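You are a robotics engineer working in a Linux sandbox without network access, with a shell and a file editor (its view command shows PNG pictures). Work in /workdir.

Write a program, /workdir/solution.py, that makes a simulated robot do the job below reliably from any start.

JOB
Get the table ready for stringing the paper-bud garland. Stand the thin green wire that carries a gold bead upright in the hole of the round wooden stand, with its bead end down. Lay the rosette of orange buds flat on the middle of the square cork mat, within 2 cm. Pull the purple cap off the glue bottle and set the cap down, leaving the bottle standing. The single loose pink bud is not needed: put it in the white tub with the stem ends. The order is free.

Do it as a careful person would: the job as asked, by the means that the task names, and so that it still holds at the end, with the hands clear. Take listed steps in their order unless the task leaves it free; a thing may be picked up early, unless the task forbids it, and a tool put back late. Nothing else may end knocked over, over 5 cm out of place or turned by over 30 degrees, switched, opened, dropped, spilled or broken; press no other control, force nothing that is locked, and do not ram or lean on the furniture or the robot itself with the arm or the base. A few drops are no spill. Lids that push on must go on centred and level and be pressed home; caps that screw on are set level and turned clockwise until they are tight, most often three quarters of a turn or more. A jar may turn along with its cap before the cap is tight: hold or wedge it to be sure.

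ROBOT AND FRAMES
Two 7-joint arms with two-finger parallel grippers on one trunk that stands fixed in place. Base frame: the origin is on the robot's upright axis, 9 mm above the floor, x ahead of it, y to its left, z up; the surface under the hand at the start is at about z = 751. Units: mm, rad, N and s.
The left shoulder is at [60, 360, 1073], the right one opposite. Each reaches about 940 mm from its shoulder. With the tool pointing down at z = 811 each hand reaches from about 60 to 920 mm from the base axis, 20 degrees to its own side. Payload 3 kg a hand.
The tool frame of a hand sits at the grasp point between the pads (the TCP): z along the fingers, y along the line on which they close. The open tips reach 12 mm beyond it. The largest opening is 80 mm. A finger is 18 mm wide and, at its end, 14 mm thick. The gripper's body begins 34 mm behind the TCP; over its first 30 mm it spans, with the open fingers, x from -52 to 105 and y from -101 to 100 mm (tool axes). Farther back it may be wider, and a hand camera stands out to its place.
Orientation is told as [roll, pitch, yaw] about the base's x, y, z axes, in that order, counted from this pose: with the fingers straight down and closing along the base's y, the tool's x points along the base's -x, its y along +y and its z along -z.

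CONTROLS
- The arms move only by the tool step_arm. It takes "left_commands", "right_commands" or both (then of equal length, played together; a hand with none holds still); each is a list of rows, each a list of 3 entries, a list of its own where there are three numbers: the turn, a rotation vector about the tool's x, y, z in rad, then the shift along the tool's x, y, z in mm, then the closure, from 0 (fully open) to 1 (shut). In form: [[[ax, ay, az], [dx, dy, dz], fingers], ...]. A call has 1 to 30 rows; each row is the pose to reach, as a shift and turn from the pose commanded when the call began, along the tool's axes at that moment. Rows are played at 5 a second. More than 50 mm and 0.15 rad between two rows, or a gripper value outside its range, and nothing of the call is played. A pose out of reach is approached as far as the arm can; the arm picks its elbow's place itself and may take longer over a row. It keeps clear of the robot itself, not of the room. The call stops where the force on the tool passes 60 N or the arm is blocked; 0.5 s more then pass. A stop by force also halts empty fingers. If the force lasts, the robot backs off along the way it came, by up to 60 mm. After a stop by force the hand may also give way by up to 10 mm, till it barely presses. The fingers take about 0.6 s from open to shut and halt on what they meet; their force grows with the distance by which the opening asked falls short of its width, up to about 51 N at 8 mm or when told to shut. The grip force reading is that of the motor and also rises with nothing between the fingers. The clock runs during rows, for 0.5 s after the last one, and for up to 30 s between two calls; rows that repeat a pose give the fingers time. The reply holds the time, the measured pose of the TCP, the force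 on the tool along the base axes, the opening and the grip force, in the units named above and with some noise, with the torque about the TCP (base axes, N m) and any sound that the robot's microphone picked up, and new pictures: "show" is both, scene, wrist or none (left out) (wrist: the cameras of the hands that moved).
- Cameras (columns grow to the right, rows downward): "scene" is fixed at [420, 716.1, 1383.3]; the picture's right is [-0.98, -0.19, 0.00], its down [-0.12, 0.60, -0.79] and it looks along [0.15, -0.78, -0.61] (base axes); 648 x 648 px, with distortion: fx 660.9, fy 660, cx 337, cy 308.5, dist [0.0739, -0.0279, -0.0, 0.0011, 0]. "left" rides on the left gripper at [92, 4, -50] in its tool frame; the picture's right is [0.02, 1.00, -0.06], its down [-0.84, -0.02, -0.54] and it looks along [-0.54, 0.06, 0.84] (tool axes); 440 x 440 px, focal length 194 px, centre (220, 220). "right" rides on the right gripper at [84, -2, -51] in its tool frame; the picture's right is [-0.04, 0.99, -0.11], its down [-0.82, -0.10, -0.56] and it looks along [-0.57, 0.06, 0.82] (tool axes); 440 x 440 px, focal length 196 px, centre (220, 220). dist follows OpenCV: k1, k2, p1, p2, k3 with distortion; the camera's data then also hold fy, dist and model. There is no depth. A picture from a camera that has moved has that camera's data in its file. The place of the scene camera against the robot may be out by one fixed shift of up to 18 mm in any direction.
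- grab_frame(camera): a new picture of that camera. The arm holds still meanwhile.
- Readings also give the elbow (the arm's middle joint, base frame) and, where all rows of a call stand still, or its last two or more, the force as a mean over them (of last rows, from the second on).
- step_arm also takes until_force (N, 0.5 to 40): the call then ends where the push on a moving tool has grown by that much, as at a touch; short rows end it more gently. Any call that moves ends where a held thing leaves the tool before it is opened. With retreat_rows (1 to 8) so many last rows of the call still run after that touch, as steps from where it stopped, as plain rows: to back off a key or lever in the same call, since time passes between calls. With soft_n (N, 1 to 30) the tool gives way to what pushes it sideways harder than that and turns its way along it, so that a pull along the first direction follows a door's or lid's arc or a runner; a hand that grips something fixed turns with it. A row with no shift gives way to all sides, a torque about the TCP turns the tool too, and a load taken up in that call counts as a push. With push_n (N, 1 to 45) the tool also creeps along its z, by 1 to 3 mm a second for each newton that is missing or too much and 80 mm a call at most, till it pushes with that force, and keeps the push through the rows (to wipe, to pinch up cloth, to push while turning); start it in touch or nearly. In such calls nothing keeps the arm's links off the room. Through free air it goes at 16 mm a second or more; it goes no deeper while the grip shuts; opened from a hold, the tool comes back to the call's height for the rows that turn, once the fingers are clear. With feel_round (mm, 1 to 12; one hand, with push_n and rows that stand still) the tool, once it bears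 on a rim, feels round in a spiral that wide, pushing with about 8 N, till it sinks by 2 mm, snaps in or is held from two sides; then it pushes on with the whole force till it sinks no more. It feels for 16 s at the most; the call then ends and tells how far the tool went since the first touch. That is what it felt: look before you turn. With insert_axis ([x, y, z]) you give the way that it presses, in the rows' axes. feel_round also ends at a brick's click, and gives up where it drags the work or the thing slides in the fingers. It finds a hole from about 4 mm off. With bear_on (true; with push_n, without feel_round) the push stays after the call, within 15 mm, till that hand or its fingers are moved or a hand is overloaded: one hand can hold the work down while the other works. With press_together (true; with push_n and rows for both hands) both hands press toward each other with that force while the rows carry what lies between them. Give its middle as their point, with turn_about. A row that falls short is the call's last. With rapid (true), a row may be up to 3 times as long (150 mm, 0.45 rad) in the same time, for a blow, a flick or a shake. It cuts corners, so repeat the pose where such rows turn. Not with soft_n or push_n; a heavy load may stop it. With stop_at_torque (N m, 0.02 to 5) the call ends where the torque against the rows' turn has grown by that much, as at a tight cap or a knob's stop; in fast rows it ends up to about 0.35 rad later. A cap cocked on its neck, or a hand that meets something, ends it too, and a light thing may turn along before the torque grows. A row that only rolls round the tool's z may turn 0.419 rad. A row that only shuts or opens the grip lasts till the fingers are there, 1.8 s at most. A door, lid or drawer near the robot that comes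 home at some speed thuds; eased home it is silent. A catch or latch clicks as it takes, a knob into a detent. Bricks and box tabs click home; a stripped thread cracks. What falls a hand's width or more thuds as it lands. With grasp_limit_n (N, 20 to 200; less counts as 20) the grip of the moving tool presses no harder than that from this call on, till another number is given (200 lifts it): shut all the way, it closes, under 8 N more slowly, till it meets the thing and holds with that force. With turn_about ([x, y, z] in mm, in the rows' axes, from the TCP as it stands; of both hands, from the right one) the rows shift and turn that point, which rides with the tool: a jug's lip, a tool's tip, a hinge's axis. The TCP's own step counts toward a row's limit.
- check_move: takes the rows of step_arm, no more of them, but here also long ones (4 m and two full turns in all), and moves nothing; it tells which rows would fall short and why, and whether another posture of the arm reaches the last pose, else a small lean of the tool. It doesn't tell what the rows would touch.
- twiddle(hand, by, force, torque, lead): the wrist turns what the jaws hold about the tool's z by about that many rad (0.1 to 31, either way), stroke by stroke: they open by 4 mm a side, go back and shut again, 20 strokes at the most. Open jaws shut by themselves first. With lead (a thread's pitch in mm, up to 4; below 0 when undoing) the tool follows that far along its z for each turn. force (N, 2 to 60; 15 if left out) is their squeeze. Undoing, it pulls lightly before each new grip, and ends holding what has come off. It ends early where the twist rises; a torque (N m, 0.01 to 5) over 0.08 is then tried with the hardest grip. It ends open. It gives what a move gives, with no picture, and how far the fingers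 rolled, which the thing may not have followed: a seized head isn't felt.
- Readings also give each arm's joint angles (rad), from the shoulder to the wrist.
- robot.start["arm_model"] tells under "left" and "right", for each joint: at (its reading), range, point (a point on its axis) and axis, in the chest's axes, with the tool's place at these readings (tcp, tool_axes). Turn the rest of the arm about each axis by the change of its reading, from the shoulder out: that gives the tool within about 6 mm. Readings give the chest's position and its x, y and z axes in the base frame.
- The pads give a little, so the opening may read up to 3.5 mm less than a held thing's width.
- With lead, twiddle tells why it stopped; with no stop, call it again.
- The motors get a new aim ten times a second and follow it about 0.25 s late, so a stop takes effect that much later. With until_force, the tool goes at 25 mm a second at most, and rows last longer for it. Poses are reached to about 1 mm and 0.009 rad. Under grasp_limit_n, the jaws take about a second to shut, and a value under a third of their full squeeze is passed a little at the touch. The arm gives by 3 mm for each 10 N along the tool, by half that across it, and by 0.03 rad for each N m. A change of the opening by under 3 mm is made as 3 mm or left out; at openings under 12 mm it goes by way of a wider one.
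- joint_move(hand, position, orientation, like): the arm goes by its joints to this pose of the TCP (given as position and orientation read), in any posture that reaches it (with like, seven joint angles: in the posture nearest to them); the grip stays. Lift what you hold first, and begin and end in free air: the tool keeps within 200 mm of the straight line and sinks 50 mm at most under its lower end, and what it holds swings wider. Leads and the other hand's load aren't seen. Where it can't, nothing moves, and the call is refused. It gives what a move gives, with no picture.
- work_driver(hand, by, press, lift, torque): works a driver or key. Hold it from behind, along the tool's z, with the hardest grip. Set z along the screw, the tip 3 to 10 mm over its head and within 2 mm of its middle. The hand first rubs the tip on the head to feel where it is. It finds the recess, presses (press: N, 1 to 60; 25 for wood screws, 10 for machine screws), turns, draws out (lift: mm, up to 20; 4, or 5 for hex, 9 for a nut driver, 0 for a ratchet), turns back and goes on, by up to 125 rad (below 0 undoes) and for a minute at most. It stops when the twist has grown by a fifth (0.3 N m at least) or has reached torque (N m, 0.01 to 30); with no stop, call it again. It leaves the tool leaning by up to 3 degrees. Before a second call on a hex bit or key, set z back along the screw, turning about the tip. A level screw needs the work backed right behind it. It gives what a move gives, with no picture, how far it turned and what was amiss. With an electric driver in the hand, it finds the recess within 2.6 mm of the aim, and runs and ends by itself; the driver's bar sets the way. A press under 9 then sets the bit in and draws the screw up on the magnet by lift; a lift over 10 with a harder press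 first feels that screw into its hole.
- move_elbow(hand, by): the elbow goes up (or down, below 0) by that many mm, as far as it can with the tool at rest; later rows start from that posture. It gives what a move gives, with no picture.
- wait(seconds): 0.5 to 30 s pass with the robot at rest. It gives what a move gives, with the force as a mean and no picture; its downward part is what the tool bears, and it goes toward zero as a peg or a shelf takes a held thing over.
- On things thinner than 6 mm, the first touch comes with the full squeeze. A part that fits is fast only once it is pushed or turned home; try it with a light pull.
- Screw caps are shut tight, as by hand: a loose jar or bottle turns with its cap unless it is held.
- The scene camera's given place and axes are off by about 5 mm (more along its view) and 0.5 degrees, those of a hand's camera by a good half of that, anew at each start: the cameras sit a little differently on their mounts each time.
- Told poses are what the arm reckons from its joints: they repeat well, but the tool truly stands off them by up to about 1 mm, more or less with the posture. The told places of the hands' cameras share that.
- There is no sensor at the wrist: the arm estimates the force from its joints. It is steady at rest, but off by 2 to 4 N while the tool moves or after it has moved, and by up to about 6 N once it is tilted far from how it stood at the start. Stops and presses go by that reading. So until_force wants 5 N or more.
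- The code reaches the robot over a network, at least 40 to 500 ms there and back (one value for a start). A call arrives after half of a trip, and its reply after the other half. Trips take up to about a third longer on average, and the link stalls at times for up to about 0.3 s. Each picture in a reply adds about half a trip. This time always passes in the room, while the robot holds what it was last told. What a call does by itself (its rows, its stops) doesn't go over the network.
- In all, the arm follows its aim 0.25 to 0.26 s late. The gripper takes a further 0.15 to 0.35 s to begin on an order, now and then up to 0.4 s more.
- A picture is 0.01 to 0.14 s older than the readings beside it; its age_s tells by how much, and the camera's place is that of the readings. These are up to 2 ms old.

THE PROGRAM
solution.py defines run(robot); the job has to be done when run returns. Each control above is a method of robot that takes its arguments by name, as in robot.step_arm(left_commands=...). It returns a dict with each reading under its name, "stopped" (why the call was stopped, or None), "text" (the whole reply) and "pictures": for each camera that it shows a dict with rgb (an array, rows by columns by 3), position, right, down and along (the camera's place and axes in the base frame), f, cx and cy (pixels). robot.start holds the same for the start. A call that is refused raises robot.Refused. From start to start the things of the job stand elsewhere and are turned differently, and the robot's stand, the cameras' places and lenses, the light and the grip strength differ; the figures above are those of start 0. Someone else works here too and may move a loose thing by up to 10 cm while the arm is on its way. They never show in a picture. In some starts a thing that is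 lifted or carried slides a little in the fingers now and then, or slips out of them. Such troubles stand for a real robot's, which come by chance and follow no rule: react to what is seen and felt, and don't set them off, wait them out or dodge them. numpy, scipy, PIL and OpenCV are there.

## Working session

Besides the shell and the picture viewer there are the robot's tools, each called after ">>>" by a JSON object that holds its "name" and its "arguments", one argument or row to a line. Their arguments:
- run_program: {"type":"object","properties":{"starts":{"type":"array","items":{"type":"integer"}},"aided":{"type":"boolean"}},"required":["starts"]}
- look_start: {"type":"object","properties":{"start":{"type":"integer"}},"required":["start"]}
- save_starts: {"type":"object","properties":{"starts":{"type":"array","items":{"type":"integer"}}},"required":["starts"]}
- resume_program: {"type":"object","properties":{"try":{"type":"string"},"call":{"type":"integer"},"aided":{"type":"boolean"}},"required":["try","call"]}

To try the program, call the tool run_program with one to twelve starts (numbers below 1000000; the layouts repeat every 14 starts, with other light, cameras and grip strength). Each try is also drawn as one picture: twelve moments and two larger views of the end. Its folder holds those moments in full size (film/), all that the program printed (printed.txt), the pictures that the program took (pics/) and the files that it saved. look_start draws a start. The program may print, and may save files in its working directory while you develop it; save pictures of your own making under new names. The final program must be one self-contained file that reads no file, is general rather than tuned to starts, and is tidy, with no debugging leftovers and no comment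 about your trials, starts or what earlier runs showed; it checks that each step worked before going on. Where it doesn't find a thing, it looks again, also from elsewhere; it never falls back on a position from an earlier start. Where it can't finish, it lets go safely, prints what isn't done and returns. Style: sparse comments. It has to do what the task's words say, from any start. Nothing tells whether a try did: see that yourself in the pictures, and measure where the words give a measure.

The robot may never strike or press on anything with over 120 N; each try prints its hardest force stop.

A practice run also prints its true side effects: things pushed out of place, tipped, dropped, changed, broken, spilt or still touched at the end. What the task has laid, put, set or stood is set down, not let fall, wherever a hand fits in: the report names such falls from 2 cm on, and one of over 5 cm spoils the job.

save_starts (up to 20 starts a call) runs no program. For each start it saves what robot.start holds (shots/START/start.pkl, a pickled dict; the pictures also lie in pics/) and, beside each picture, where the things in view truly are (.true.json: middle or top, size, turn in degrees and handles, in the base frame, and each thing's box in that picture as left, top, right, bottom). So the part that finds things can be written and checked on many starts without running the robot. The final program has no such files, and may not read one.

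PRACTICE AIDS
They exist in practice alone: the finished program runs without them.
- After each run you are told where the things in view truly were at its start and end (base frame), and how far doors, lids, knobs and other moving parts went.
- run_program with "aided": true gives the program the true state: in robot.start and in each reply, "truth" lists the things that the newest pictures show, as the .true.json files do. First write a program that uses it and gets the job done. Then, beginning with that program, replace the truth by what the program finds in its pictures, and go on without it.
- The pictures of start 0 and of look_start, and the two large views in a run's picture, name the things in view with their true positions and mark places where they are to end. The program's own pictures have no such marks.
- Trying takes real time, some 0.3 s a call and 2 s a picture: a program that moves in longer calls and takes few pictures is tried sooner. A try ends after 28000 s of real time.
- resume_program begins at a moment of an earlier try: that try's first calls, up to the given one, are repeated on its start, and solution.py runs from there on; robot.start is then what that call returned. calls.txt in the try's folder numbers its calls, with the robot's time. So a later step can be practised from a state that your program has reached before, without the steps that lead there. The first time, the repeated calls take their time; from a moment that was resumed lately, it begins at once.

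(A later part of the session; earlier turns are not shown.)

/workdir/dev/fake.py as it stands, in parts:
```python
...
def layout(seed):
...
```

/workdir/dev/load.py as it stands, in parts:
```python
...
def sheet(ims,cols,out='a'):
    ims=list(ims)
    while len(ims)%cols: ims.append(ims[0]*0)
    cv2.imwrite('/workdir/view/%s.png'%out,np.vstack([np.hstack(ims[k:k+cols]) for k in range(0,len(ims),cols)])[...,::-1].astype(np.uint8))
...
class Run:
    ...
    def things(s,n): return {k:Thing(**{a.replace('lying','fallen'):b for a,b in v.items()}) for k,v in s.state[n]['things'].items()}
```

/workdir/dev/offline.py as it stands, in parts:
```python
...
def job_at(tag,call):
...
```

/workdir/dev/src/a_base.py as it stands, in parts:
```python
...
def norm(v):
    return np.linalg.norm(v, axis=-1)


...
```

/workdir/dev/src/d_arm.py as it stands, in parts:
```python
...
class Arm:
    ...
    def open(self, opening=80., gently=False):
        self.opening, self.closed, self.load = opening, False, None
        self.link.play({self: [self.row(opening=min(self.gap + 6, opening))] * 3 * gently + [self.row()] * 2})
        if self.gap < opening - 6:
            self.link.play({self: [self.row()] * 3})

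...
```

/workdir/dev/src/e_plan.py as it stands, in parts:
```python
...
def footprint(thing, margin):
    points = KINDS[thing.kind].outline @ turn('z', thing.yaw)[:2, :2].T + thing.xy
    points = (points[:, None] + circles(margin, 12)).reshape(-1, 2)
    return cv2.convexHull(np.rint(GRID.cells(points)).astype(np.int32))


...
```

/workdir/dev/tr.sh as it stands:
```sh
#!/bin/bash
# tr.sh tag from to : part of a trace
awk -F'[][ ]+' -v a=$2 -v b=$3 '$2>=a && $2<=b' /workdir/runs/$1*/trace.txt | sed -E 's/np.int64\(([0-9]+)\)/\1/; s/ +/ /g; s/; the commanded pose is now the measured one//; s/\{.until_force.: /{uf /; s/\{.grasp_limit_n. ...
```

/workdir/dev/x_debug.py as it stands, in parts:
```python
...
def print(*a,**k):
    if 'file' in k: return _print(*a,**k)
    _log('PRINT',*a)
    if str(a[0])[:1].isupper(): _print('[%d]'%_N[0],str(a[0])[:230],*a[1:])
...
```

```bash
cd /workdir; cat dev/why.py; python - <<'E'
import sys; sys.argv=['x','0','0']; sys.path.insert(0,'dev')
from fake import *
for s in (40,56,0,1,2,6,9,12,13):
    lay,t,g,W=layout(s); b=W['bottle'].xy
    print(s,b.round(),min(norm(np.r_[b-(60,k*360),285]) for k in(-1,1)).round())
E
```

```text
"""why.py SEED..: which check rejects the plans that fail in fake.py"""
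from fake import *
np.set_printoptions(precision=2,suppress=True,linewidth=200)
_ch=sol.choose; SEEN=set()
def why(costs,legs):
    out=[]
    for leg in legs:
        P=stack(leg.routes); ch=leg.arm.chain; ob=leg.obstacles
        ok=np.isfinite(costs); s='%s n=%d cost:%d'%(leg.arm.side,len(ok),ok.sum())
        for back,reach in((0,941),(207,815)): ok&=~(norm(P.backed(back).position-ch.shoulder)>reach).any(1)
        s+=' reach:%d'%ok.sum()
        ok&=np.isfinite(ob.hand_hazard(P,finger_points(leg.opening)).sum(1)); s+=' hand:%d'%ok.sum()
        idx=np.repeat(np.flatnonzero(ok)[:40],9)
        if len(idx):
            q,r=ch.inverse(P[idx,-1],np.tile(SEEDS,(len(idx)//9,1))); c={'ik':r.copy(),'bend':r.copy(),'jump':r.copy(),'links':r.copy(),'nb':r.copy()}
            for k in reversed(range(P.position.shape[1])):
                q2,r=ch.inverse(P[idx,k],q,22); c['ik']&=r; c['bend']&=q2[:,3]>leg.least_bend; c['jump']&=abs(q2-q).max(1)<1.2; q=q2
                L=ch.link_points(q); c['links']&=np.isfinite(ob.body_hazard(L))
                c['nb']&=leg.arm.parked_neighbour.query(np.concatenate([L[:,::5],P[idx,k].raised(40).place(HAND_POINTS[::3])],1))[0].min(1)>35
            a=True
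            for n,v in c.items(): a=a&v; s+=' %s:%d'%(n,a.reshape(-1,9).any(1).sum())
        out.append(s)
    return ' | '.join(out)
def choose2(costs,*legs):
    p=_ch(costs,*legs)
    f=sys._getframe(1); names=[]
    while f and f.f_code.co_name!='do':
        if f.f_code.co_name.endswith('_plan'): names.append(f.f_code.co_name+str(f.f_locals.get('ignored') or ''))
        f=f.f_back
    s=names[-1]+' '+(why(np.array(costs,float),legs) if not p and len(costs) else show(p))
    if 'reach:0' not in s and s not in SEEN and (not p or ALL): SEEN.add(s); print('   ',s)
    return p
sol.choose=choose2; ALL=os.environ.get('ALL')
_m=Arm.miss
def miss(a,g):
    print('    MISS',a.side,a.pose.position,g.position,a.joints, round(norm(a.pose.rotation_to(g)),2)); _m(a,g)
Arm.miss=miss
if __name__=='__main__':
    for s in sys.argv[1:]:
        SEEN.clear(); j,W=one(int(s)); print('   ',{k:v.xy.astype(int).tolist() for k,v in S.W.items()})
40 [931.  41.] 971.0
56 [ 952. -161.] 957.0
0 [809. -97.] 843.0
1 [ 749. -305.] 748.0
2 [ 717. -255.] 724.0
6 [ 704. -327.] 705.0
9 [520. -74.] 612.0
12 [ 752. -287.] 752.0
13 [ 807. -136.] 830.0
```

>>> {"name": "run_program", "arguments": {
  "starts": [134,151,141],
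  "aided": true
}}

```text
start 134: the program ran to its end; ended at 526 s after 253 calls; force stops 0; side effects: none; picture: runs/059_start134/film.png
truly, at the start (base frame, mm): garland wire middle [353.0, 48.0, 770.0], turned -102.0 degrees; wire stand middle [892.0, 59.0, 780.0], turned -121.0 degrees; bud rosette middle [381.0, 126.0, 770.0], turned -54.0 degrees; cork mat top [573.0, -63.0, 772.0], turned -111.0 degrees; glue bottle middle [562.0, -259.0, 828.0], turned 0.0 degrees; dyed paper bud middle [409.0, 233.0, 768.0], turned -37.0 degrees; white tub middle [627.0, 129.0, 782.0], turned -92.0 degrees; glue cap middle [562.0, -259.0, 881.0], turned 0.0 degrees; short-stemmed paper bud middle [685.0, 246.0, 774.0], turned 83.0 degrees; short-stemmed paper bud middle [680.0, 253.0, 775.0], turned -47.0 degrees; short-stemmed paper bud middle [663.0, 264.0, 774.0], turned 113.0 degrees; long-stemmed paper bud middle [723.0, 218.0, 773.0], turned -21.0 degrees; long-stemmed paper bud middle [725.0, 223.0, 773.0], turned -38.0 degrees; short-stemmed paper bud middle [668.0, 271.0, 773.0], turned -59.0 degrees; short-stemmed paper bud middle [690.0, 266.0, 774.0], turned -125.0 degrees; long-stemmed paper bud middle [730.0, 240.0, 773.0], turned -8.0 degrees
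truly, at the end (base frame, mm): garland wire middle [536.0, -48.0, 774.0], turned -58.0 degrees; wire stand middle [892.0, 59.0, 780.0], turned -121.0 degrees; bud rosette middle [574.0, -63.0, 776.0], turned -79.0 degrees; cork mat top [574.0, -63.0, 772.0], turned -111.0 degrees; glue bottle middle [562.0, -259.0, 828.0], turned 0.0 degrees; white tub middle [627.0, 129.0, 782.0], turned -92.0 degrees; awl middle [496.0, -387.0, 773.0], turned -93.0 degrees; glue cap middle [562.0, -259.0, 881.0], turned 0.0 degrees; steel dish middle [583.0, 485.0, 779.0], turned -93.0 degrees; printed card strip middle [617.0, 634.0, 766.0], turned -89.0 degrees; paper drawer middle [418.0, 545.0, 662.0], slid to 59.7 (shut 0.0, open 300.0); medium-stemmed paper bud middle [651.0, 350.0, 773.0], turned 20.0 degrees; long-stemmed paper bud middle [656.0, 325.0, 773.0], turned -54.0 degrees; punch button middle [734.0, 552.0, 810.0], slid to -0.0 (shut 0.0, open 8.0); medium-stemmed paper bud middle [663.0, 328.0, 773.0], turned -74.0 degrees
truly, parts that move: desk fan vanes turns from 0 (shut) to 180 (open) degrees: 0 at the start, 0 to 0 on the way, 0 at the end; paper drawer slides from 0 (shut) to 300 (open) mm: 59.7 at the start, 59.7 to 59.7 on the way, 59.7 at the end; punch button slides from 0 (shut) to 8 (open) mm: -0 at the start, -0 to -0 on the way, -0 at the end
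[104] Could not 1 the fingers did not get down beside the wire
[158] Could not 1 the wire is not to be seen
[206] Could not 1 the wire is not to be seen
[236] Could not 1 the fingers did not shut on the wire

start 151: the program ran to its end; ended at 516 s after 319 calls; force stops 1, the hardest at 309 N; side effects: fan was pushed out of place; picture: runs/059_start151/film.png
truly, at the start (base frame, mm): garland wire middle [387.0, 83.0, 764.0], turned -100.0 degrees; wire stand middle [843.0, -60.0, 774.0], turned -76.0 degrees; bud rosette middle [397.0, -120.0, 764.0], turned 109.0 degrees; cork mat top [594.0, 10.0, 766.0], turned -88.0 degrees; glue bottle middle [600.0, -109.0, 822.0], turned -12.0 degrees; dyed paper bud middle [541.0, 341.0, 763.0], turned 50.0 degrees; white tub middle [626.0, 215.0, 776.0], turned -88.0 degrees; glue cap middle [600.0, -109.0, 876.0], turned -12.0 degrees; awl middle [554.0, -329.0, 768.0], turned -90.0 degrees; cork mat middle [594.0, 10.0, 763.0], turned -85.0 degrees; medium-stemmed paper bud middle [684.0, 339.0, 768.0], turned 59.0 degrees; long-stemmed paper bud middle [703.0, 323.0, 768.0], turned -15.0 degrees; medium-stemmed paper bud middle [707.0, 329.0, 768.0], turned -35.0 degrees; short-stemmed paper bud middle [725.0, 284.0, 768.0], turned -109.0 degrees; medium-stemmed paper bud middle [700.0, 384.0, 768.0], turned -70.0 degrees; medium-stemmed paper bud middle [724.0, 373.0, 768.0], turned 72.0 degrees
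truly, at the end (base frame, mm): garland wire middle [638.0, 72.0, 767.0], turned 174.0 degrees; wire stand middle [843.0, -60.0, 774.0], turned -76.0 degrees; bud rosette middle [595.0, 36.0, 770.0], turned 92.0 degrees; cork mat top [590.0, 15.0, 766.0], turned -90.0 degrees; glue bottle middle [600.0, -109.0, 822.0], turned -12.0 degrees; dyed paper bud middle [541.0, 341.0, 763.0], turned 50.0 degrees; white tub middle [626.0, 215.0, 776.0], turned -88.0 degrees; steel dish middle [594.0, 547.0, 774.0], turned -90.0 degrees; awl middle [554.0, -329.0, 768.0], turned -90.0 degrees; printed card strip middle [620.0, 697.0, 761.0], turned -86.0 degrees; medium-stemmed paper bud middle [696.0, 411.0, 768.0], turned -41.0 degrees
truly, parts that move: desk fan vanes turns from 0 (shut) to 180 (open) degrees: 0 at the start, -0.6 to 0.8 on the way, 0.8 at the end; desk fan speed dial turns from 0 (shut) to 120 (open) degrees: 0 at the start, 0 to 0 on the way, 0 at the end
[154] Could not 2 the right hand stopped (right hand): the force on the tool passed its limit at 309 N (the readings are from after the stop)
[216] Could not 2 the wire is not to be seen
[264] Could not 2 the wire is not to be seen
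[311] Could not 2 the wire is not to be seen

start 141: the program ran to its end; ended at 637 s after 376 calls; force stops 0; side effects: none; picture: runs/059_start141/film.png
truly, at the start (base frame, mm): garland wire middle [426.0, 105.0, 768.0], turned -102.0 degrees; wire stand middle [857.0, 16.0, 778.0], turned -86.0 degrees; bud rosette middle [391.0, -43.0, 768.0], turned 36.0 degrees; cork mat top [612.0, 15.0, 770.0], turned -79.0 degrees; glue bottle middle [749.0, -305.0, 826.0], turned 161.0 degrees; dyed paper bud middle [427.0, 307.0, 767.0], turned -49.0 degrees; white tub middle [639.0, 212.0, 780.0], turned -80.0 degrees; glue cap middle [749.0, -305.0, 880.0], turned 161.0 degrees; awl middle [588.0, -311.0, 772.0], turned -89.0 degrees; bud rosette middle [792.0, -208.0, 772.0], turned -72.0 degrees; desk fan vanes middle [938.0, -259.0, 955.0], turned to 0.0 degrees (shut 0.0, open 180.0); bud rosette middle [790.0, -142.0, 772.0], turned -89.0 degrees; steel tray middle [820.0, -175.0, 771.0], turned -89.0 degrees; bud rosette middle [849.0, -142.0, 772.0], turned -55.0 degrees; medium-stemmed paper bud middle [699.0, 360.0, 772.0], turned 61.0 degrees; long-stemmed paper bud middle [719.0, 344.0, 772.0], turned -13.0 degrees
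truly, at the end (base frame, mm): garland wire middle [605.0, 30.0, 774.0], turned -105.0 degrees; wire stand middle [857.0, 16.0, 778.0], turned -86.0 degrees; bud rosette middle [620.0, 17.0, 774.0], turned 20.0 degrees; cork mat top [613.0, 16.0, 770.0], turned -79.0 degrees; glue bottle middle [749.0, -305.0, 826.0], turned 161.0 degrees; dyed paper bud middle [427.0, 307.0, 767.0], turned -49.0 degrees; white tub middle [639.0, 212.0, 780.0], turned -80.0 degrees; steel dish middle [604.0, 566.0, 779.0], turned -89.0 degrees; awl middle [588.0, -311.0, 772.0], turned -89.0 degrees; medium-stemmed paper bud middle [709.0, 433.0, 772.0], turned -39.0 degrees
truly, parts that move: desk fan vanes turns from 0 (shut) to 180 (open) degrees: 0 at the start, 0 to 0 on the way, 0 at the end; thread drawer slides from 0 (shut) to 300 (open) mm: 0 at the start, 0 to 0 on the way, 0 at the end; punch button slides from 0 (shut) to 8 (open) mm: -0 at the start, -0 to -0 on the way, -0 at the end
[103] Could not 1 the fingers did not get down beside the wire
[218] Could not 3 the fingers did not shut on the wire
[273] Could not 3 the wire is not to be seen
[321] Could not 3 the wire is not to be seen
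[368] Could not 3 the wire is not to be seen
```

```bash
cd /workdir && Q=' &' dev/tr.sh 059_start151 135 158 230; cat dev/src/e_plan.py
```

```text
135 < holds left 0.0 (0.0s)
136 l 4 [647.9 116.2 941.6] gap 79.8 0.0 F [-0.7 -0.3 -0.9]  q [ 0.3 0.4 0.1 1.9 -0. 0.9 -3.1] 
137 l 0 JM 0.10 [ 530.3 291.5 1005.2] gap 79.8 0.0  q [ 0.2 -0.1 -0. 2.4 -0. 0.9 -1.8] 
138 l 0 JM 0.01 [ 413.2 465.9 1068.4] gap 79.8 0.1  q [-0.3 -0.6 0. 2.6 -0. 1.1 -0.6] 
139 l 0 JM 0.02 [ 390. 500.4 1081.6] gap 79.8 0.0  q [-0.4 -0.6 -0. 2.6 -0. 1.1 -0.4] 
139 < locate wire ([642.8, 113.5], 84.0, 0, 0.74, 'lying') (0.5s)
139 WIRE ERR 2 [-0.7 -1.2] 0 True ([639.0, 72.0, 767.0], 174.0, 90)
139 < taking_plan left ('left', 31.8, 50, [0.4, 0.4, -0.0, 1.9, 0.0, 0.8, -1.3]) (0.2s)
139 < slant_plan left wire ('left', 31.8, 50, [0.4, 0.4, -0.0, 1.9, 0.0, 0.8, -1.3]) (0.2s)
139 < askew_plan left wire ('left', 31.8, 50, [0.4, 0.4, -0.0, 1.9, 0.0, 0.8, -1.3]) (0.2s)
139 < taking_plan right ('right', 31.1, 40, [0.7, 0.8, -0.0, 1.3, 0.0, 1.1, -0.8]) (0.2s)
139 < slant_plan right wire ('right', 31.1, 40, [0.7, 0.8, -0.0, 1.3, 0.0, 1.1, -0.8]) (0.2s)
139 < askew_plan right wire ('right', 31.1, 40, [0.7, 0.8, -0.0, 1.3, 0.0, 1.1, -0.8]) (0.2s)
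139 < taking_plan right ('right', 31.1, 40, [0.7, 0.8, -0.0, 1.3, 0.0, 1.1, -0.8]) (0.2s)
139 < slant_plan right wire ('right', 31.1, 40, [0.7, 0.8, -0.0, 1.3, 0.0, 1.1, -0.8]) (0.2s)
139 < askew_plan right wire ('right', 31.1, 40, [0.7, 0.8, -0.0, 1.3, 0.0, 1.1, -0.8]) (0.2s)
139 < holds left 0.0 (0.0s)
140 r 2 [ 391.2 -500.5 1080.3] gap 24.9 0.1 F [-0.2 -0.3 -0.5]  q [-0.3 -0.6 -0.1 2.6 -0. 1.1 -0.4] 
141 r 0 JM 0.01 [ 459.2 -333.1 1034.8] gap 24.9 0.0  q [ 0. -0.4 0.1 2.6 0. 1. -0.3] 
142 r 0 JM 0.04 [ 528. -166.4 988.2] gap 24.9 0.1  q [ 0.3 -0. 0.1 2.3 -0. 0.8 -0.4] 
143 r 0 JM 0.02 [596.7 1.4 941.8] gap 24.9 0.1  q [ 0.6 0.4 0. 1.8 -0. 0.9 -0.6] 
144 r 0 JM 0.02 [642.9 113.4 911.3] gap 24.9 0.1  q [ 0.7 0.8 0. 1.3 -0. 1.1 -0.8] 
145 r 0 JM 0.03 [642.7 113.7 814.4] gap 24.9 0.1  q [ 0.7 1. 0. 1.3 -0. 0.9 -0.8] 
146 r 3 [643.1 113.1 784.7] gap 24.9 0.2 F [ 0.1 -0.3 0.5]  q [ 0.7 1. 0. 1.2 -0. 0.9 -0.8] 
147 r 17 {uf 5} [643.5 113.7 774. ] gap 24.9 0.0 F [-0.3 -0.4 0.5]  q [ 0.7 1. 0. 1.2 -0. 0.9 -0.8] TOUCH
147 < touch_down right 0.7 (5.4s)
148 r 4 {gl 20} [643.2 112.8 774.2] gap 11.7 21.5 F [-0.6 -0.1 0.3]  q [ 0.7 1. 0. 1.2 -0. 0.9 -0.8] 
148 truth wire [639.0, 72.0, 767.0] 174.0 89 inhand [-249.1 -428.6 314. ]
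149 r 4 {gl 200} [643.2 112.8 774.2] gap 11.1 53.7 F [-0.3 0. 0.5]  q [ 0.7 1. 0. 1.2 -0. 0.9 -0.8] 
150 r 6 [642.7 113. 823.1] gap 11.1 54.0 F [-1.1 -0.1 0.3]  q [ 0.7 0.9 0. 1.3 -0. 0.9 -0.8] 
150 truth wire [638.0, 72.0, 816.0] 174.0 89 inhand [41.3 0.4 7.1]
150 < holds right 1.0 (0.0s)
151 r 0 JM 0.00 [643. 112.7 884.1] gap 11.1 54.0  q [ 0.7 0.8 0. 1.3 -0. 1. -0.8] 
151 truth wire [638.0, 72.0, 877.0] 174.0 89 inhand [41. 0.7 7.1]
152 r 0 JM 0.02 [702.9 -78.1 883.7] gap 11.1 53.6  q [ 0.4 0.7 0. 1.6 -0. 0.9 -1. ] 
152 truth wire [696.0, -118.0, 877.0] 170.0 89 inhand [40.5 0. 6.9]
153 r 0 JM 0.02 [ 775.2 -315.2 883.8] gap 11.1 53.4  q [ 0. 0.7 0. 1.5 -0. 0.9 -1.2] 
153 truth wire [765.0, -355.0, 877.0] 165.0 89 inhand [41.1 0. 7. ]
154 r 0 JM 0.15 [ 788.6 -355.1 881.9] gap 11.1 53.8  q [-0. 0.8 0. 1.4 -0. 0.9 -1.3] stopped (right hand): the force on the tool passed its limit at 309 N (the readings are from after the stop)
154 truth wire [778.0, -395.0, 875.0] 165.0 89 inhand [41.3 0. 7. ]
154 PRINT Could not 2 the right hand stopped (right hand): the force on the tool passed its limit at 309 N (the readings are from after the stop)
154 >> recover
155 wait {'seconds': 1} 
155 truth wire [778.0, -389.0, 876.0] 165.0 89 inhand [41.3 -0.3 6.6]
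155 < holds left 0.0 (0.0s)
155 < holds left 0.0 (0.0s)
155 < holds right 1.0 (0.0s)
156 r 4 [ 788.6 -349.1 907.9] gap 11.1 53.3 F [-0.8 0.3 0.1]  q [ 0. 0.7 0. 1.4 -0. 1. -1.3] 
156 truth wire [778.0, -389.0, 901.0] 165.0 89 inhand [41.3 0.1 7. ]
157 r 0 JM 0.02 [ 735.2 -180.6 884.2] gap 11.1 53.8  q [ 0.2 0.7 0. 1.6 -0. 0.9 -1.1] 
157 truth wire [727.0, -220.0, 877.0] 168.0 90 inhand [40.2 0.2 7.2]
158 r 0 JM 0.02 [670.3 27.5 883.7] gap 11.1 53.8  q [ 0.6 0.7 -0. 1.5 0. 0.9 -0.9] 
158 truth wire [665.0, -13.0, 877.0] 172.0 90 inhand [40.9 -0.2 6.5]


# ---------------------------------------------------------------- what is in the way

LEVELS = np.array([0, 7, 14, 24, 36, 70, 110, 160, 220, 290])
SCRAP_HEIGHT, CLUTTER_HEIGHT, TALL = 4, 27, 36
SLIM = ('bud', 'wire', 'cap')


def footprint(thing, margin):
    points = KINDS[thing.kind].outline @ turn('z', thing.yaw)[:2, :2].T + thing.xy
    points = (points[:, None] + circles(margin, 12)).reshape(-1, 2)
    return cv2.convexHull(np.rint(GRID.cells(points)).astype(np.int32))


class Ground:
    """The clutter besides the known things. Where a picture shows the cloth, the air in front of it is empty."""

    def __init__(self, views, table, things):
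        self.empty = np.array([np.max([view.read(view.blue, at(GRID.xy, table + level)) for view in views], 0) > .5
                               for level in LEVELS])
        cloth = max(blobs(cv2.erode(self.empty[0].astype(np.uint8), disc(1))), key=len, default=None)
        if cloth is None:
            raise Trouble('the table is not to be seen')
        top = cv2.fillConvexPoly(np.zeros(GRID.xy.shape[:2], np.uint8), cv2.convexHull(cloth.astype(np.int32)), 1)
        self.inset = cv2.distanceTransform(top, cv2.DIST_L2, 5) * GRID.step
        patches = ndimage.label(~self.empty[0])[0]
        self.empty |= np.isin(patches, patches[top == 0]) & (self.inset < 45) & (norm(GRID.xy) < 600)
        heights = np.where(self.empty.any(0), LEVELS[self.empty.argmax(0)], CLUTTER_HEIGHT)
        self.heights = heights.clip(0, CLUTTER_HEIGHT).astype(np.uint8)
        for thing in things:
            if thing.kind not in SLIM:
                cv2.fillConvexPoly(self.heights, footprint(thing, 14), 0)
        bulky = cv2.morphologyEx(self.heights, cv2.MORPH_OPEN, disc(5))
        for thing in things:
            cv2.fillConvexPoly(self.heights, footprint(thing, 14), 0)
        self.heights = np.maximum(self.heights, bulky)
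        half_width = cv2.distanceTransform(np.sign(self.heights), cv2.DIST_L2, 5) * GRID.step
        for columns, rows in map(np.transpose, blobs(self.heights > 0)):
            points = at(GRID.xy[rows, columns], table)
            pale = sum(view.read(view.pale - .75 * view.solid, points).sum() for view in views) > 0
            if np.median(self.heights[rows, columns]) <= 14 or pale and half_width[rows, columns].max() < 19:
                self.heights[rows, columns] = SCRAP_HEIGHT


class Obstacles:
    """A height map of the clutter and of some of the known things."""

    def __init__(self, ground, table, things, clutter_height=CLUTTER_HEIGHT):
        self.table, self.empty = table, ground.empty
        heights = ground.heights.clip(0, clutter_height)
        for thing in sorted(things, key=lambda thing: KINDS[thing.kind].height):
            kind = KINDS[thing.kind]
            cv2.fillConvexPoly(heights, footprint(thing, kind.margin), int(kind.height + thing.base))
        self.room = cv2.distanceTransform((heights == 0).astype(np.uint8), cv2.DIST_L2, 5) * GRID.step
        self.room = np.minimum(self.room, ground.inset - 30)
        self.near = cv2.dilate(heights, disc(2)).astype(float)
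        self.wide = cv2.dilate(heights, disc(7)).astype(float)

    def body_hazard(self, points):
        """A cost for each set of points; infinite where they would strike something."""
        z = points[..., 2] - self.table
        level = np.searchsorted(LEVELS, z).clip(0, len(LEVELS) - 1)
        unseen = (z > TALL) & (z < LEVELS[-1]) & ~GRID.read(self.empty, points, level)
        cost = 60 * (z < GRID.read(self.wide, points) + 12).mean(-1) + 6 * unseen.mean(-1)
        return np.where((z < GRID.read(self.near, points) + 4).any(-1), np.inf, cost)

    def tip_hazard(self, points):
        """The same for fingers and what they hold, which may come down to the table and close to low things."""
        z = points[..., 2] - self.table
        near, wide = GRID.read(self.near, points), GRID.read(self.wide, points)
        scraping = (near > 0) & (z < near)
        cost = 10 * scraping.any(-1) + 100 * scraping.mean(-1) + 6 * ((wide > 0) & (z < wide)).mean(-1)
        return np.where((scraping & (near > TALL)).any(-1) | (z < -8).any(-1), np.inf, cost)

    def hand_hazard(self, poses, tips):
        return self.body_hazard(poses.place(HAND_POINTS)) + self.tip_hazard(poses.place(tips))

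    def highest(self, start, end, radius):
        """The height of what lies along a straight way of that half width."""
        way = np.linspace(start, end, int(norm(end - start) / 6) + 2)
        return GRID.read(self.near, way[:, None, None] + circles((0, radius / 2, radius), 16)).max()


@dataclass
class Leg:
    """One arm's part in each of a number of options: the poses to go through, first to last."""
    arm: Arm
    routes: list
    obstacles: Obstacles
    opening: float
    least_bend: float = .8

    def rate(self, poses):
        """The cost and the postures for each of these routes."""
        chain, (count, length) = self.arm.chain, poses.position.shape[:2]
        index = np.repeat(np.arange(count), len(SEEDS))
        joints, reached = chain.inverse(poses[index, -1], np.tile(SEEDS, (count, 1)))
        cost, postures = np.where(reached, 0., np.inf), np.repeat(joints[:, None], length, 1)
        for k in reversed(range(length)):
            live = np.flatnonzero(np.isfinite(cost))
            if not len(live):
                break
            later = postures[live, min(k + 1, length - 1)]
            joints, reached = chain.inverse(poses[index[live], k], later, 22)
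            postures[live, k] = joints
            jump = abs(joints - later).max(1)
            reached &= joints[:, 3] > self.least_bend
            cost[live] += np.where(reached & (jump < 1.2), chain.strain(joints) / length + 8 * jump ** 2, np.inf)
            links = chain.link_points(joints)
            cost[live] += self.obstacles.body_hazard(links)
            body = np.concatenate([links[:, ::5], poses[index[live], k].raised(40).place(HAND_POINTS[::3])], 1)
            room = self.arm.parked_neighbour.query(body, distance_upper_bound=120)[0].min(1)
            cost[live] += np.where(room > 35, 20 * ramp(room, 120, 35), np.inf)
        cost += .7 * abs(postures[:, 0] - self.arm.joints).sum(1)
        cost += 60 * ramp(chain.room(postures).min((1, 2)), .14, .03)
        best = cost.reshape(count, -1).argmin(1) + np.arange(count) * len(SEEDS)
        return cost[best], postures[best]


@dataclass
class Plan:
    cost: float
    option: int
    legs: tuple
    postures: list

    @property
    def arm(self):
        return self.legs[0].arm

    @property
    def start(self):
        return self.postures[0][0]

    @property
    def route(self):
        return self.legs[0].routes[self.option]


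def choose(costs, *legs):
    """The cheapest option that all the arms can go through, or None."""
    costs = np.array(costs, float)
    if not len(costs):
        return None
    poses = [stack(leg.routes) for leg in legs]
    for leg, pose in zip(legs, poses):
        costs += leg.obstacles.hand_hazard(pose, finger_points(leg.opening)).sum(1)
        for missed in leg.arm.missed:
            alike = ramp((pose.axes * missed.axes).sum((2, 3)), 2, 3)
            costs += 40 * (alike * ramp(norm(pose.position - missed.position), 100, 0)).max(1)
        for back, reach in ((0, 941), (207, 815)):
            costs[(norm(pose.backed(back).position - leg.arm.chain.shoulder) > reach).any(1)] = np.inf
    order = [k for k in np.argsort(costs) if np.isfinite(costs[k])][:240]
    best = None
    for first in range(0, len(order), 20):
        batch = order[first:first + 20]
        if best and best.cost < costs[batch[0]] + 12:
            break
        rated = [leg.rate(pose[batch]) for leg, pose in zip(legs, poses)]
        totals = costs[batch] + sum(cost for cost, _ in rated)
        k = totals.argmin()
        if totals[k] < (best.cost if best else np.inf):
            best = Plan(totals[k], batch[k], legs, [postures[k] for _, postures in rated])
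    return best


def cheapest(plans):
    return min(filter(None, plans), key=lambda plan: plan.cost, default=None)


def thinned(chain, stops, slack):
    """As few of the postures as keep the tool that near to its way."""
    def strays(part):
        ways = (chain.forward(filled(postures, .015))[0].position for postures in (part, [part[0], part[-1]]))
        offsets = distance_matrix(*ways)
        return max(offsets.min(0).max(), offsets.min(1).max()) > slack

    kept = [0]
    while (first := kept[-1]) < len(stops) - 1:
        lasts = range(len(stops) - 1, first + 1, -1)
        kept.append(next((last for last in lasts if not strays(stops[first:last + 1])), first + 1))
    return [stops[k] for k in kept]


def way_round(arm, goal, obstacles, tips, other, floor):
    """The postures of a clear way to the goal, as low as may be but not under the floor's height, or None.

    The tool turns as it would if the joints went straight to their goals, which keeps them off their limits.
    Straight over both ends the air is taken to be free.
    """
    def clear(stops):
        joints = filled(stops, .025)
        path = chain.forward(joints)[0]
        astray = [norm((path.position - end.position)[:, :2]) + 100 * norm(end.rotation_to(path)) for end in ends]
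        checked = np.minimum(*astray) > 12
        if not checked.any():
            return True
        body = np.concatenate([path[checked].place(HAND_POINTS), chain.link_points(joints[checked])], 1)
        ahead = path[checked].place(tips)
        return (np.isfinite(obstacles.body_hazard(body)).all() and (obstacles.tip_hazard(ahead) < 10).all()
                and ahead[..., 2].min() > min(obstacles.table + 10, ends.place(tips)[..., 2].min())
                and neighbour.query(body[:, ::3], distance_upper_bound=20)[0].min() > 20)

    chain, neighbour = arm.chain, cKDTree(other.outline())
    direct = np.linspace(arm.joints, goal, 12)
    swept = chain.forward(direct)[0]
    ends = swept[[0, -1]]
    for places in (np.linspace(*ends.position, len(direct)), swept.position):
        raised = direct
        for height in obstacles.table + floor + np.array([0, 30, 60, 90, 120, 160, 220, 300]):
            higher, reached = chain.inverse(Pose(at(places, places[:, 2].clip(height)), swept.axes), raised, 10)
            raised = np.where(reached[:, None], higher, raised)
            if clear(stops := [direct[0], *raised, goal]):
                fewer = (thinned(chain, stops, slack) for slack in (8 + floor / 14, 7))
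                return next(filter(clear, fewer), stops)[1:]
    return None
```

```bash
cd /workdir && ls runs/059_start151/film | head -20; cat dev/gmap.py; python - <<'E'
import json,glob
for s in range(20):
    seen={}
    for f in glob.glob(f'shots/{s}/pics/*.true.json'):
        T=json.load(open(f)); T=T['things'] if isinstance(T,dict) else T
        for t in T:
            if 'size' in t and 'centre' in t and t['centre'][2]>790 and 'glue' not in t['name']: seen[t['name']]=(t['centre'],t['size'])
    print(s,seen)
E
```

```text
00_0s.png
01_30s.png
02_58s.png
03_84s.png
04_106s.png
05_132s.png
06_177s.png
07_222s.png
08_275s.png
09_343s.png
10_425s.png
11_516s.png
import sys; sys.path.insert(0,'/workdir/dev')
from offline import *
ims=[]
for tag,call in zip(sys.argv[1::2],sys.argv[2::2]):
    j=job_at(tag,int(call)); g=j.scene.ground; R=Run(tag)
    h=cv2.applyColorMap((g.heights*9).astype(np.uint8),cv2.COLORMAP_JET)[...,::-1].copy()
    for t in j.things.values(): cv2.polylines(h,[footprint(t,1)],True,(255,255,255))
    import zlib; n0=max(n for n in pickle.load(open(R.dir+'/ground.pkl','rb')) if n<=int(call))
    v=R.view(max(n for n in R.files if n<=n0)); top=v.read(v.rgb,at(GRID.xy,j.table))
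    ims+=[cv2.resize(np.ascontiguousarray(i[70:350,50:260].transpose(1,0,2)[::-1,::-1]).astype(np.uint8),None,fx=2,fy=2,interpolation=0) for i in (h,top)]
sheet(ims,2)
0 {}
1 {}
2 {}
3 {}
4 {}
5 {}
6 {}
7 {}
8 {}
9 {}
10 {}
11 {}
12 {}
13 {}
14 {}
15 {}
16 {}
17 {}
18 {}
19 {}
```

View /workdir/runs/059_start151/film.png

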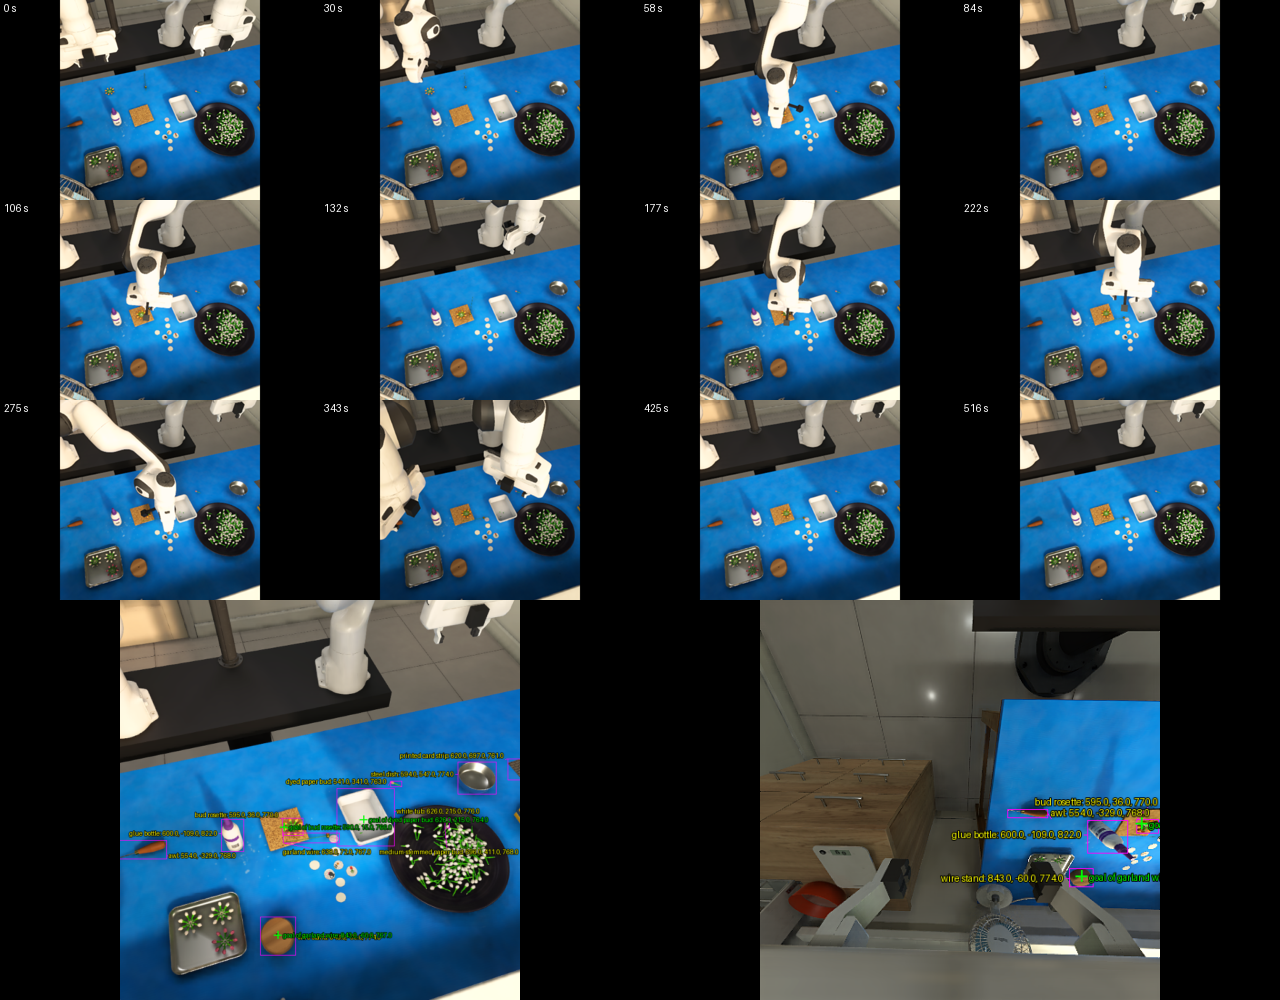

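```bash
cd /workdir && python - <<'E'
import json,glob
for s in range(14):
    seen={}
    for f in glob.glob(f'shots/{s}/pics/*.true.json'):
        T=json.load(open(f)); T=T['things'] if isinstance(T,dict) else T
        for t in T:
            if any(w in t['name'] for w in('fan','tray','punch','tub','glue bottle','stand')): seen[t['name']]=t.get('centre') or t.get('middle') or t.get('top') or t
    print(s,{k[-9:]:[int(x) for x in v] if isinstance(v,list) else v for k,v in sorted(seen.items())})
E
cat dev/offline.py dev/load.py | head -70; sed -n 1,60p dev/src/a_base.py
```

```text
0 {'fan vanes': [970, -326, 942], 'ue bottle': [809, -97, 813], 'teel tray': [857, -234, 758], 'white tub': [713, 153, 767], 'ire stand': [920, -63, 765]}
1 {'ue bottle': [749, -305, 826], 'white tub': [639, 212, 780], 'ire stand': [857, 15, 778]}
2 {'ue bottle': [717, -255, 828], 'white tub': [729, 119, 782], 'ire stand': [912, -39, 780]}
3 {'ue bottle': [672, -166, 827], 'white tub': [699, 212, 781], 'ire stand': [825, -27, 779]}
4 {'ue bottle': [643, -230, 828], 'teel tray': [891, -231, 773], 'white tub': [713, 152, 782], 'ire stand': [915, 20, 780]}
5 {'peed dial': [940, -174, 815], 'fan vanes': [948, -179, 959], 'ue bottle': [493, -19, 830], 'teel tray': [824, -105, 775], 'white tub': [649, 270, 784], 'ire stand': [585, -78, 782]}
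6 {'ue bottle': [704, -327, 817], 'white tub': [651, 140, 771], 'ire stand': [686, -168, 769]}
7 {'ue bottle': [470, -207, 828], 'white tub': [574, 59, 782], 'ire stand': [793, -48, 780]}
8 {'ue bottle': [562, -259, 828], 'white tub': [627, 129, 782], 'ire stand': [892, 59, 780]}
9 {'fan vanes': [916, -408, 951], 'ue bottle': [520, -74, 822], 'teel tray': [809, -310, 767], 'white tub': [675, 89, 776], 'ire stand': [604, -267, 774]}
10 {'ue bottle': [612, -124, 830], 'white tub': [709, 190, 784], 'ire stand': [938, 143, 782]}
11 {'peed dial': [898, -281, 808], 'fan vanes': [905, -287, 951], 'ue bottle': [600, -110, 822], 'teel tray': [790, -199, 767], 'white tub': [626, 215, 776], 'ire stand': [843, -60, 774]}
12 {'ue bottle': [752, -287, 823], 'white tub': [673, 289, 777], 'ire stand': [851, 52, 775]}
13 {'fan vanes': [807, -386, 958], 'ue bottle': [807, -136, 830], 'white tub': [541, 100, 784], 'ire stand': [516, -205, 782]}
import sys; sys.path.insert(0,'/workdir/dev')
from load import *
import pickle,os
F={'cork mat':'mat','white tub':'tub','wire stand':'stand','glue bottle':'bottle','bud rosette':'rosette','dyed paper bud':'bud','garland wire':'wire'}
def things_of(T):
    out={}
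    for n,k in F.items():
        t=T[n]; c=np.array(t['centre'][:2]); yaw=t['yaw']
        if k=='wire': yaw+=90; c=c+43*heading(yaw)
        if k=='bud': c=c-11*heading(yaw)
        out[k]=Thing(k,c,yaw)
    return out
def _grounds():
    f='/workdir/dev/grounds.pkl'
    if not os.path.exists(f):
        out={}
        for s,log,T in surveys():
            V=[View(p,c,np.zeros(6)) for r in log for c,p in r['pictures'].items() if c!='scene']
            out[s%14]=(T,Ground(V,T['white tub']['foot_top_z'][0],things_of(T).values()).__dict__)
        pickle.dump(out,open(f,'wb'))
    return pickle.load(open(f,'rb'))
G=_grounds()
def job(lay):
    T,g=G[lay]
    class Rb: start=pickle.load(open('/workdir/shots/%d/start.pkl'%lay,'rb'))
    j=Job(Rb); sc=j.scene; sc.table=T['white tub']['foot_top_z'][0]; sc.ground=Ground.__new__(Ground); sc.ground.__dict__.update(g)
    sc.things.update(things_of(T))
    for a in j.arms:
        P=sc.station(a,*PARKED); Rb.start[a.side+'_joint angles']=a.chain.solve(P,HOME_JOINTS); Rb.start[a.side+'_position']=P.position
    Rb.start['left_orientation']=Rb.start['right_orientation']=[0,0,0]
    for a in j.arms: a.parked_neighbour=cKDTree(j.other(a).outline())
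    return j
def show(p): return '   -  ' if not p else '%s%5.0f'%(p.arm.side[0],p.cost)
if __name__=='__main__':
    for lay in range(14):
        j=job(lay); out=[]
        for k in('bud','rosette'): out+=[k[:3]]+[show(j.grasp_plan(a,k)) for a in j.arms]
        out+=['mat']+[show(j.laying_plan(a,'mat','rosette')) for a in j.arms]
        j.things['rosette'].xy=j.things['mat'].xy
        out+=['wire']+[show(j.slant_plan(a,'wire')) for a in j.arms]+['nb']+[show(j.slant_plan(a,'wire','bottle')) for a in j.arms]
        out+=['thr']+[show(j.threading_plan(a,'wire')) for a in j.arms]+['nb']+[show(j.threading_plan(a,'wire','bottle')) for a in j.arms]
        out+=['cap',show(j.uncapping_plan([j.things['bottle'].xy],[0]))]
        print('%2d'%lay,*out)
def job_at(tag,call):
    import zlib
    R=Run(tag); st=R.state[max(n for n in R.state if n<=call)]; j=job(int(tag.split('start')[1])%14); sc=j.scene
    g=pickle.load(open(R.dir+'/ground.pkl','rb')); sc.ground.__dict__.update(pickle.loads(zlib.decompress(g[max(n for n in g if n<=call)])))
    sc.ground.heights=sc.ground.heights.clip(0,CLUTTER_HEIGHT)
    sc.table=st['table']; sc.things.clear(); sc.things.update({k:Thing(**{a.replace('lying','fallen'):b for a,b in v.items()}) for k,v in st['things'].items()}); sc.placed.update(st['placed'])
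    j.link.readings=dict(j.link.readings,**st['readings'])
    return j
import sys,glob,types; sys.path.insert(0,'/workdir/dev')
from data import *
def build():
    return ''.join(open(f).read() for f in sorted(glob.glob('/workdir/dev/src/*.py')))
_m=types.ModuleType('sol'); sys.modules['sol']=_m
exec(compile(build(),'/workdir/solution.py','exec'),_m.__dict__)
globals().update({k:v for k,v in _m.__dict__.items() if not k.startswith('__')})
sol=_m
import json,os
np.set_printoptions(precision=2,suppress=True,linewidth=170)
def picture(path):
    d=json.load(open(path[:-4]+'.json')); d['rgb']=cv2.imread(path)[...,::-1].copy(); return d
def view_of(path,mounts=None):
    side='left' if 'left' in os.path.basename(path) else 'right'
    v=View(picture(path),side,np.zeros(6) if mounts is None else np.array(mounts[side])); v.name=os.path.basename(path)[:-4]; return v
def run_dir(tag): return sorted(glob.glob('/workdir/runs/'+tag))[0]
def views_of(tag,mounts=None):
    return [view_of(f,mounts) for f in sorted(glob.glob(run_dir(tag)+'/pics/*.png')) if 'scene' not in f and '/000_' not in f]
def crop(v,p,r,size=200):
"""Gets the table ready for stringing the paper-bud garland.

Units are mm, N and degrees (joint angles: rad); places are in the base frame unless said otherwise.
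"""
from collections import Counter
from contextlib import suppress
from dataclasses import dataclass, field, replace
from itertools import product

import cv2
import numpy as np
from scipy import ndimage
from scipy.optimize import least_squares
from scipy.spatial import cKDTree, distance_matrix
from scipy.spatial.transform import Rotation

UP = np.array([0., 0., 1.])
FINGERS_DOWN = np.diag([-1., 1., -1.])
ROUGH_TABLE_HEIGHT = 755.
MOUNT_SPREAD = np.array([3, 3, 3, .005, .005, .005])

# Nominal shapes; a profile lists (radius, height).
MAT_SIDE, MAT_TOP = 100, 6
STAND_RADIUS, STAND_TOP = 35, 28
TUB_SIZE, TUB_TOP, TUB_FLOOR = (102, 145), 32, 3
ROSETTE_RADIUS, ROSETTE_TOP = 26.5, 8
BUD_RADIUS = 3.5
WIRE_LENGTH, WIRE_WIDTH, WIRE_STUB, WIRE_SLOPE = 140, 1.33, 26, .046
BEAD_RADIUS, BEAD_LENGTH = 6, 9
BOTTLE_RADIUS, BOTTLE_TOP = 19.5, 128
BODY_PROFILE = ((17, 0), (19.5, 4), (19.5, 72), (17, 81), (11, 88))
COLLAR_PROFILE = ((10.5, 89), (10.5, 99), (6.5, 103))
CAP_PROFILE = ((6, 104), (4.2, 128))
CAP_LENGTH, CAP_RADIUS = 24, 5.5


class Trouble(Exception):
    """A step did not work out."""


class Refusal(Trouble):
    """The robot would not make a move."""


class Touch(Trouble):
    """A hand met something."""


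class Slip(Trouble):
    """A held thing seems to have left the fingers."""


def norm(v):
    return np.linalg.norm(v, axis=-1)


def unit(v):
    return v / np.maximum(norm(v), 1e-9)[..., None]
```

```bash
cd /workdir && ls runs | grep -E "^05[123]" | tr '\n' ' '; grep -n "class Grid" -A22 dev/src/*.py | cut -d- -f3- ; cat > dev/emap.py <<'E'
import sys; sys.path.insert(0,'/workdir/dev')
from offline import *
ims=[]
for tag in sys.argv[1:]:
    j=job_at(tag,60); g=j.scene.ground; fan=j.things['tub'].xy
    first=np.where(g.empty.any(0),g.empty.argmax(0),10)
    last=np.where(g.empty.any(0),9-g.empty[::-1].argmax(0),0)
    for m in (first,g.empty[5:].sum(0)*2):
        h=cv2.applyColorMap((m*25).astype(np.uint8),cv2.COLORMAP_JET)[...,::-1].copy()
        for t in j.things.values(): cv2.polylines(h,[footprint(t,1)],True,(255,255,255))
        h[(g.inset>0)&(g.inset<6)]=0
        ims.append(np.ascontiguousarray(h.transpose(1,0,2)[::-1,::-1]))
sheet(ims,4)
E
python dev/emap.py $(ls runs | grep -E "^05[123]" | awk -Fstart '{l=$2%14; if((l==13||l==11||l==1||l==6||l==9||l==12||l==7||l==0)&&!s[l]++)print}')
```

```text
051_start125 051_start126 051_start127 051_start128 051_start129 051_start130 051_start131 051_start132 051_start133 051_start134 051_start135 051_start136 052_start129 052_start131 052_start137 052_start138 052_start139 052_start140 052_start141 052_start142 052_start143 052_start144 052_start145 052_start146 053_start147 053_start148 053_start149 053_start150 053_start151 053_start152 053_start153 053_start154 053_start155 053_start156 053_start157 053_start158 dev/src/a_base.py:123:class Grid:
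    """Square cells over all the ground that the arms can get to."""

    def __init__(self, step):
        self.step, self.corner = step, np.array([60., -800.])
        self.xy = self.corner + step * np.stack(np.meshgrid(np.arange(1160 // step), np.arange(1700 // step)), -1)

    def cells(self, xy):
        return (xy[..., :2] - self.corner) / self.step

    def read(self, image, xy, *layer):
        cells = np.rint(self.cells(xy)).astype(int).clip(0, np.array(self.xy.shape[1::-1]) - 1)
        return image[(*layer, cells[..., 1], cells[..., 0])]


GRID = Grid(4)
```

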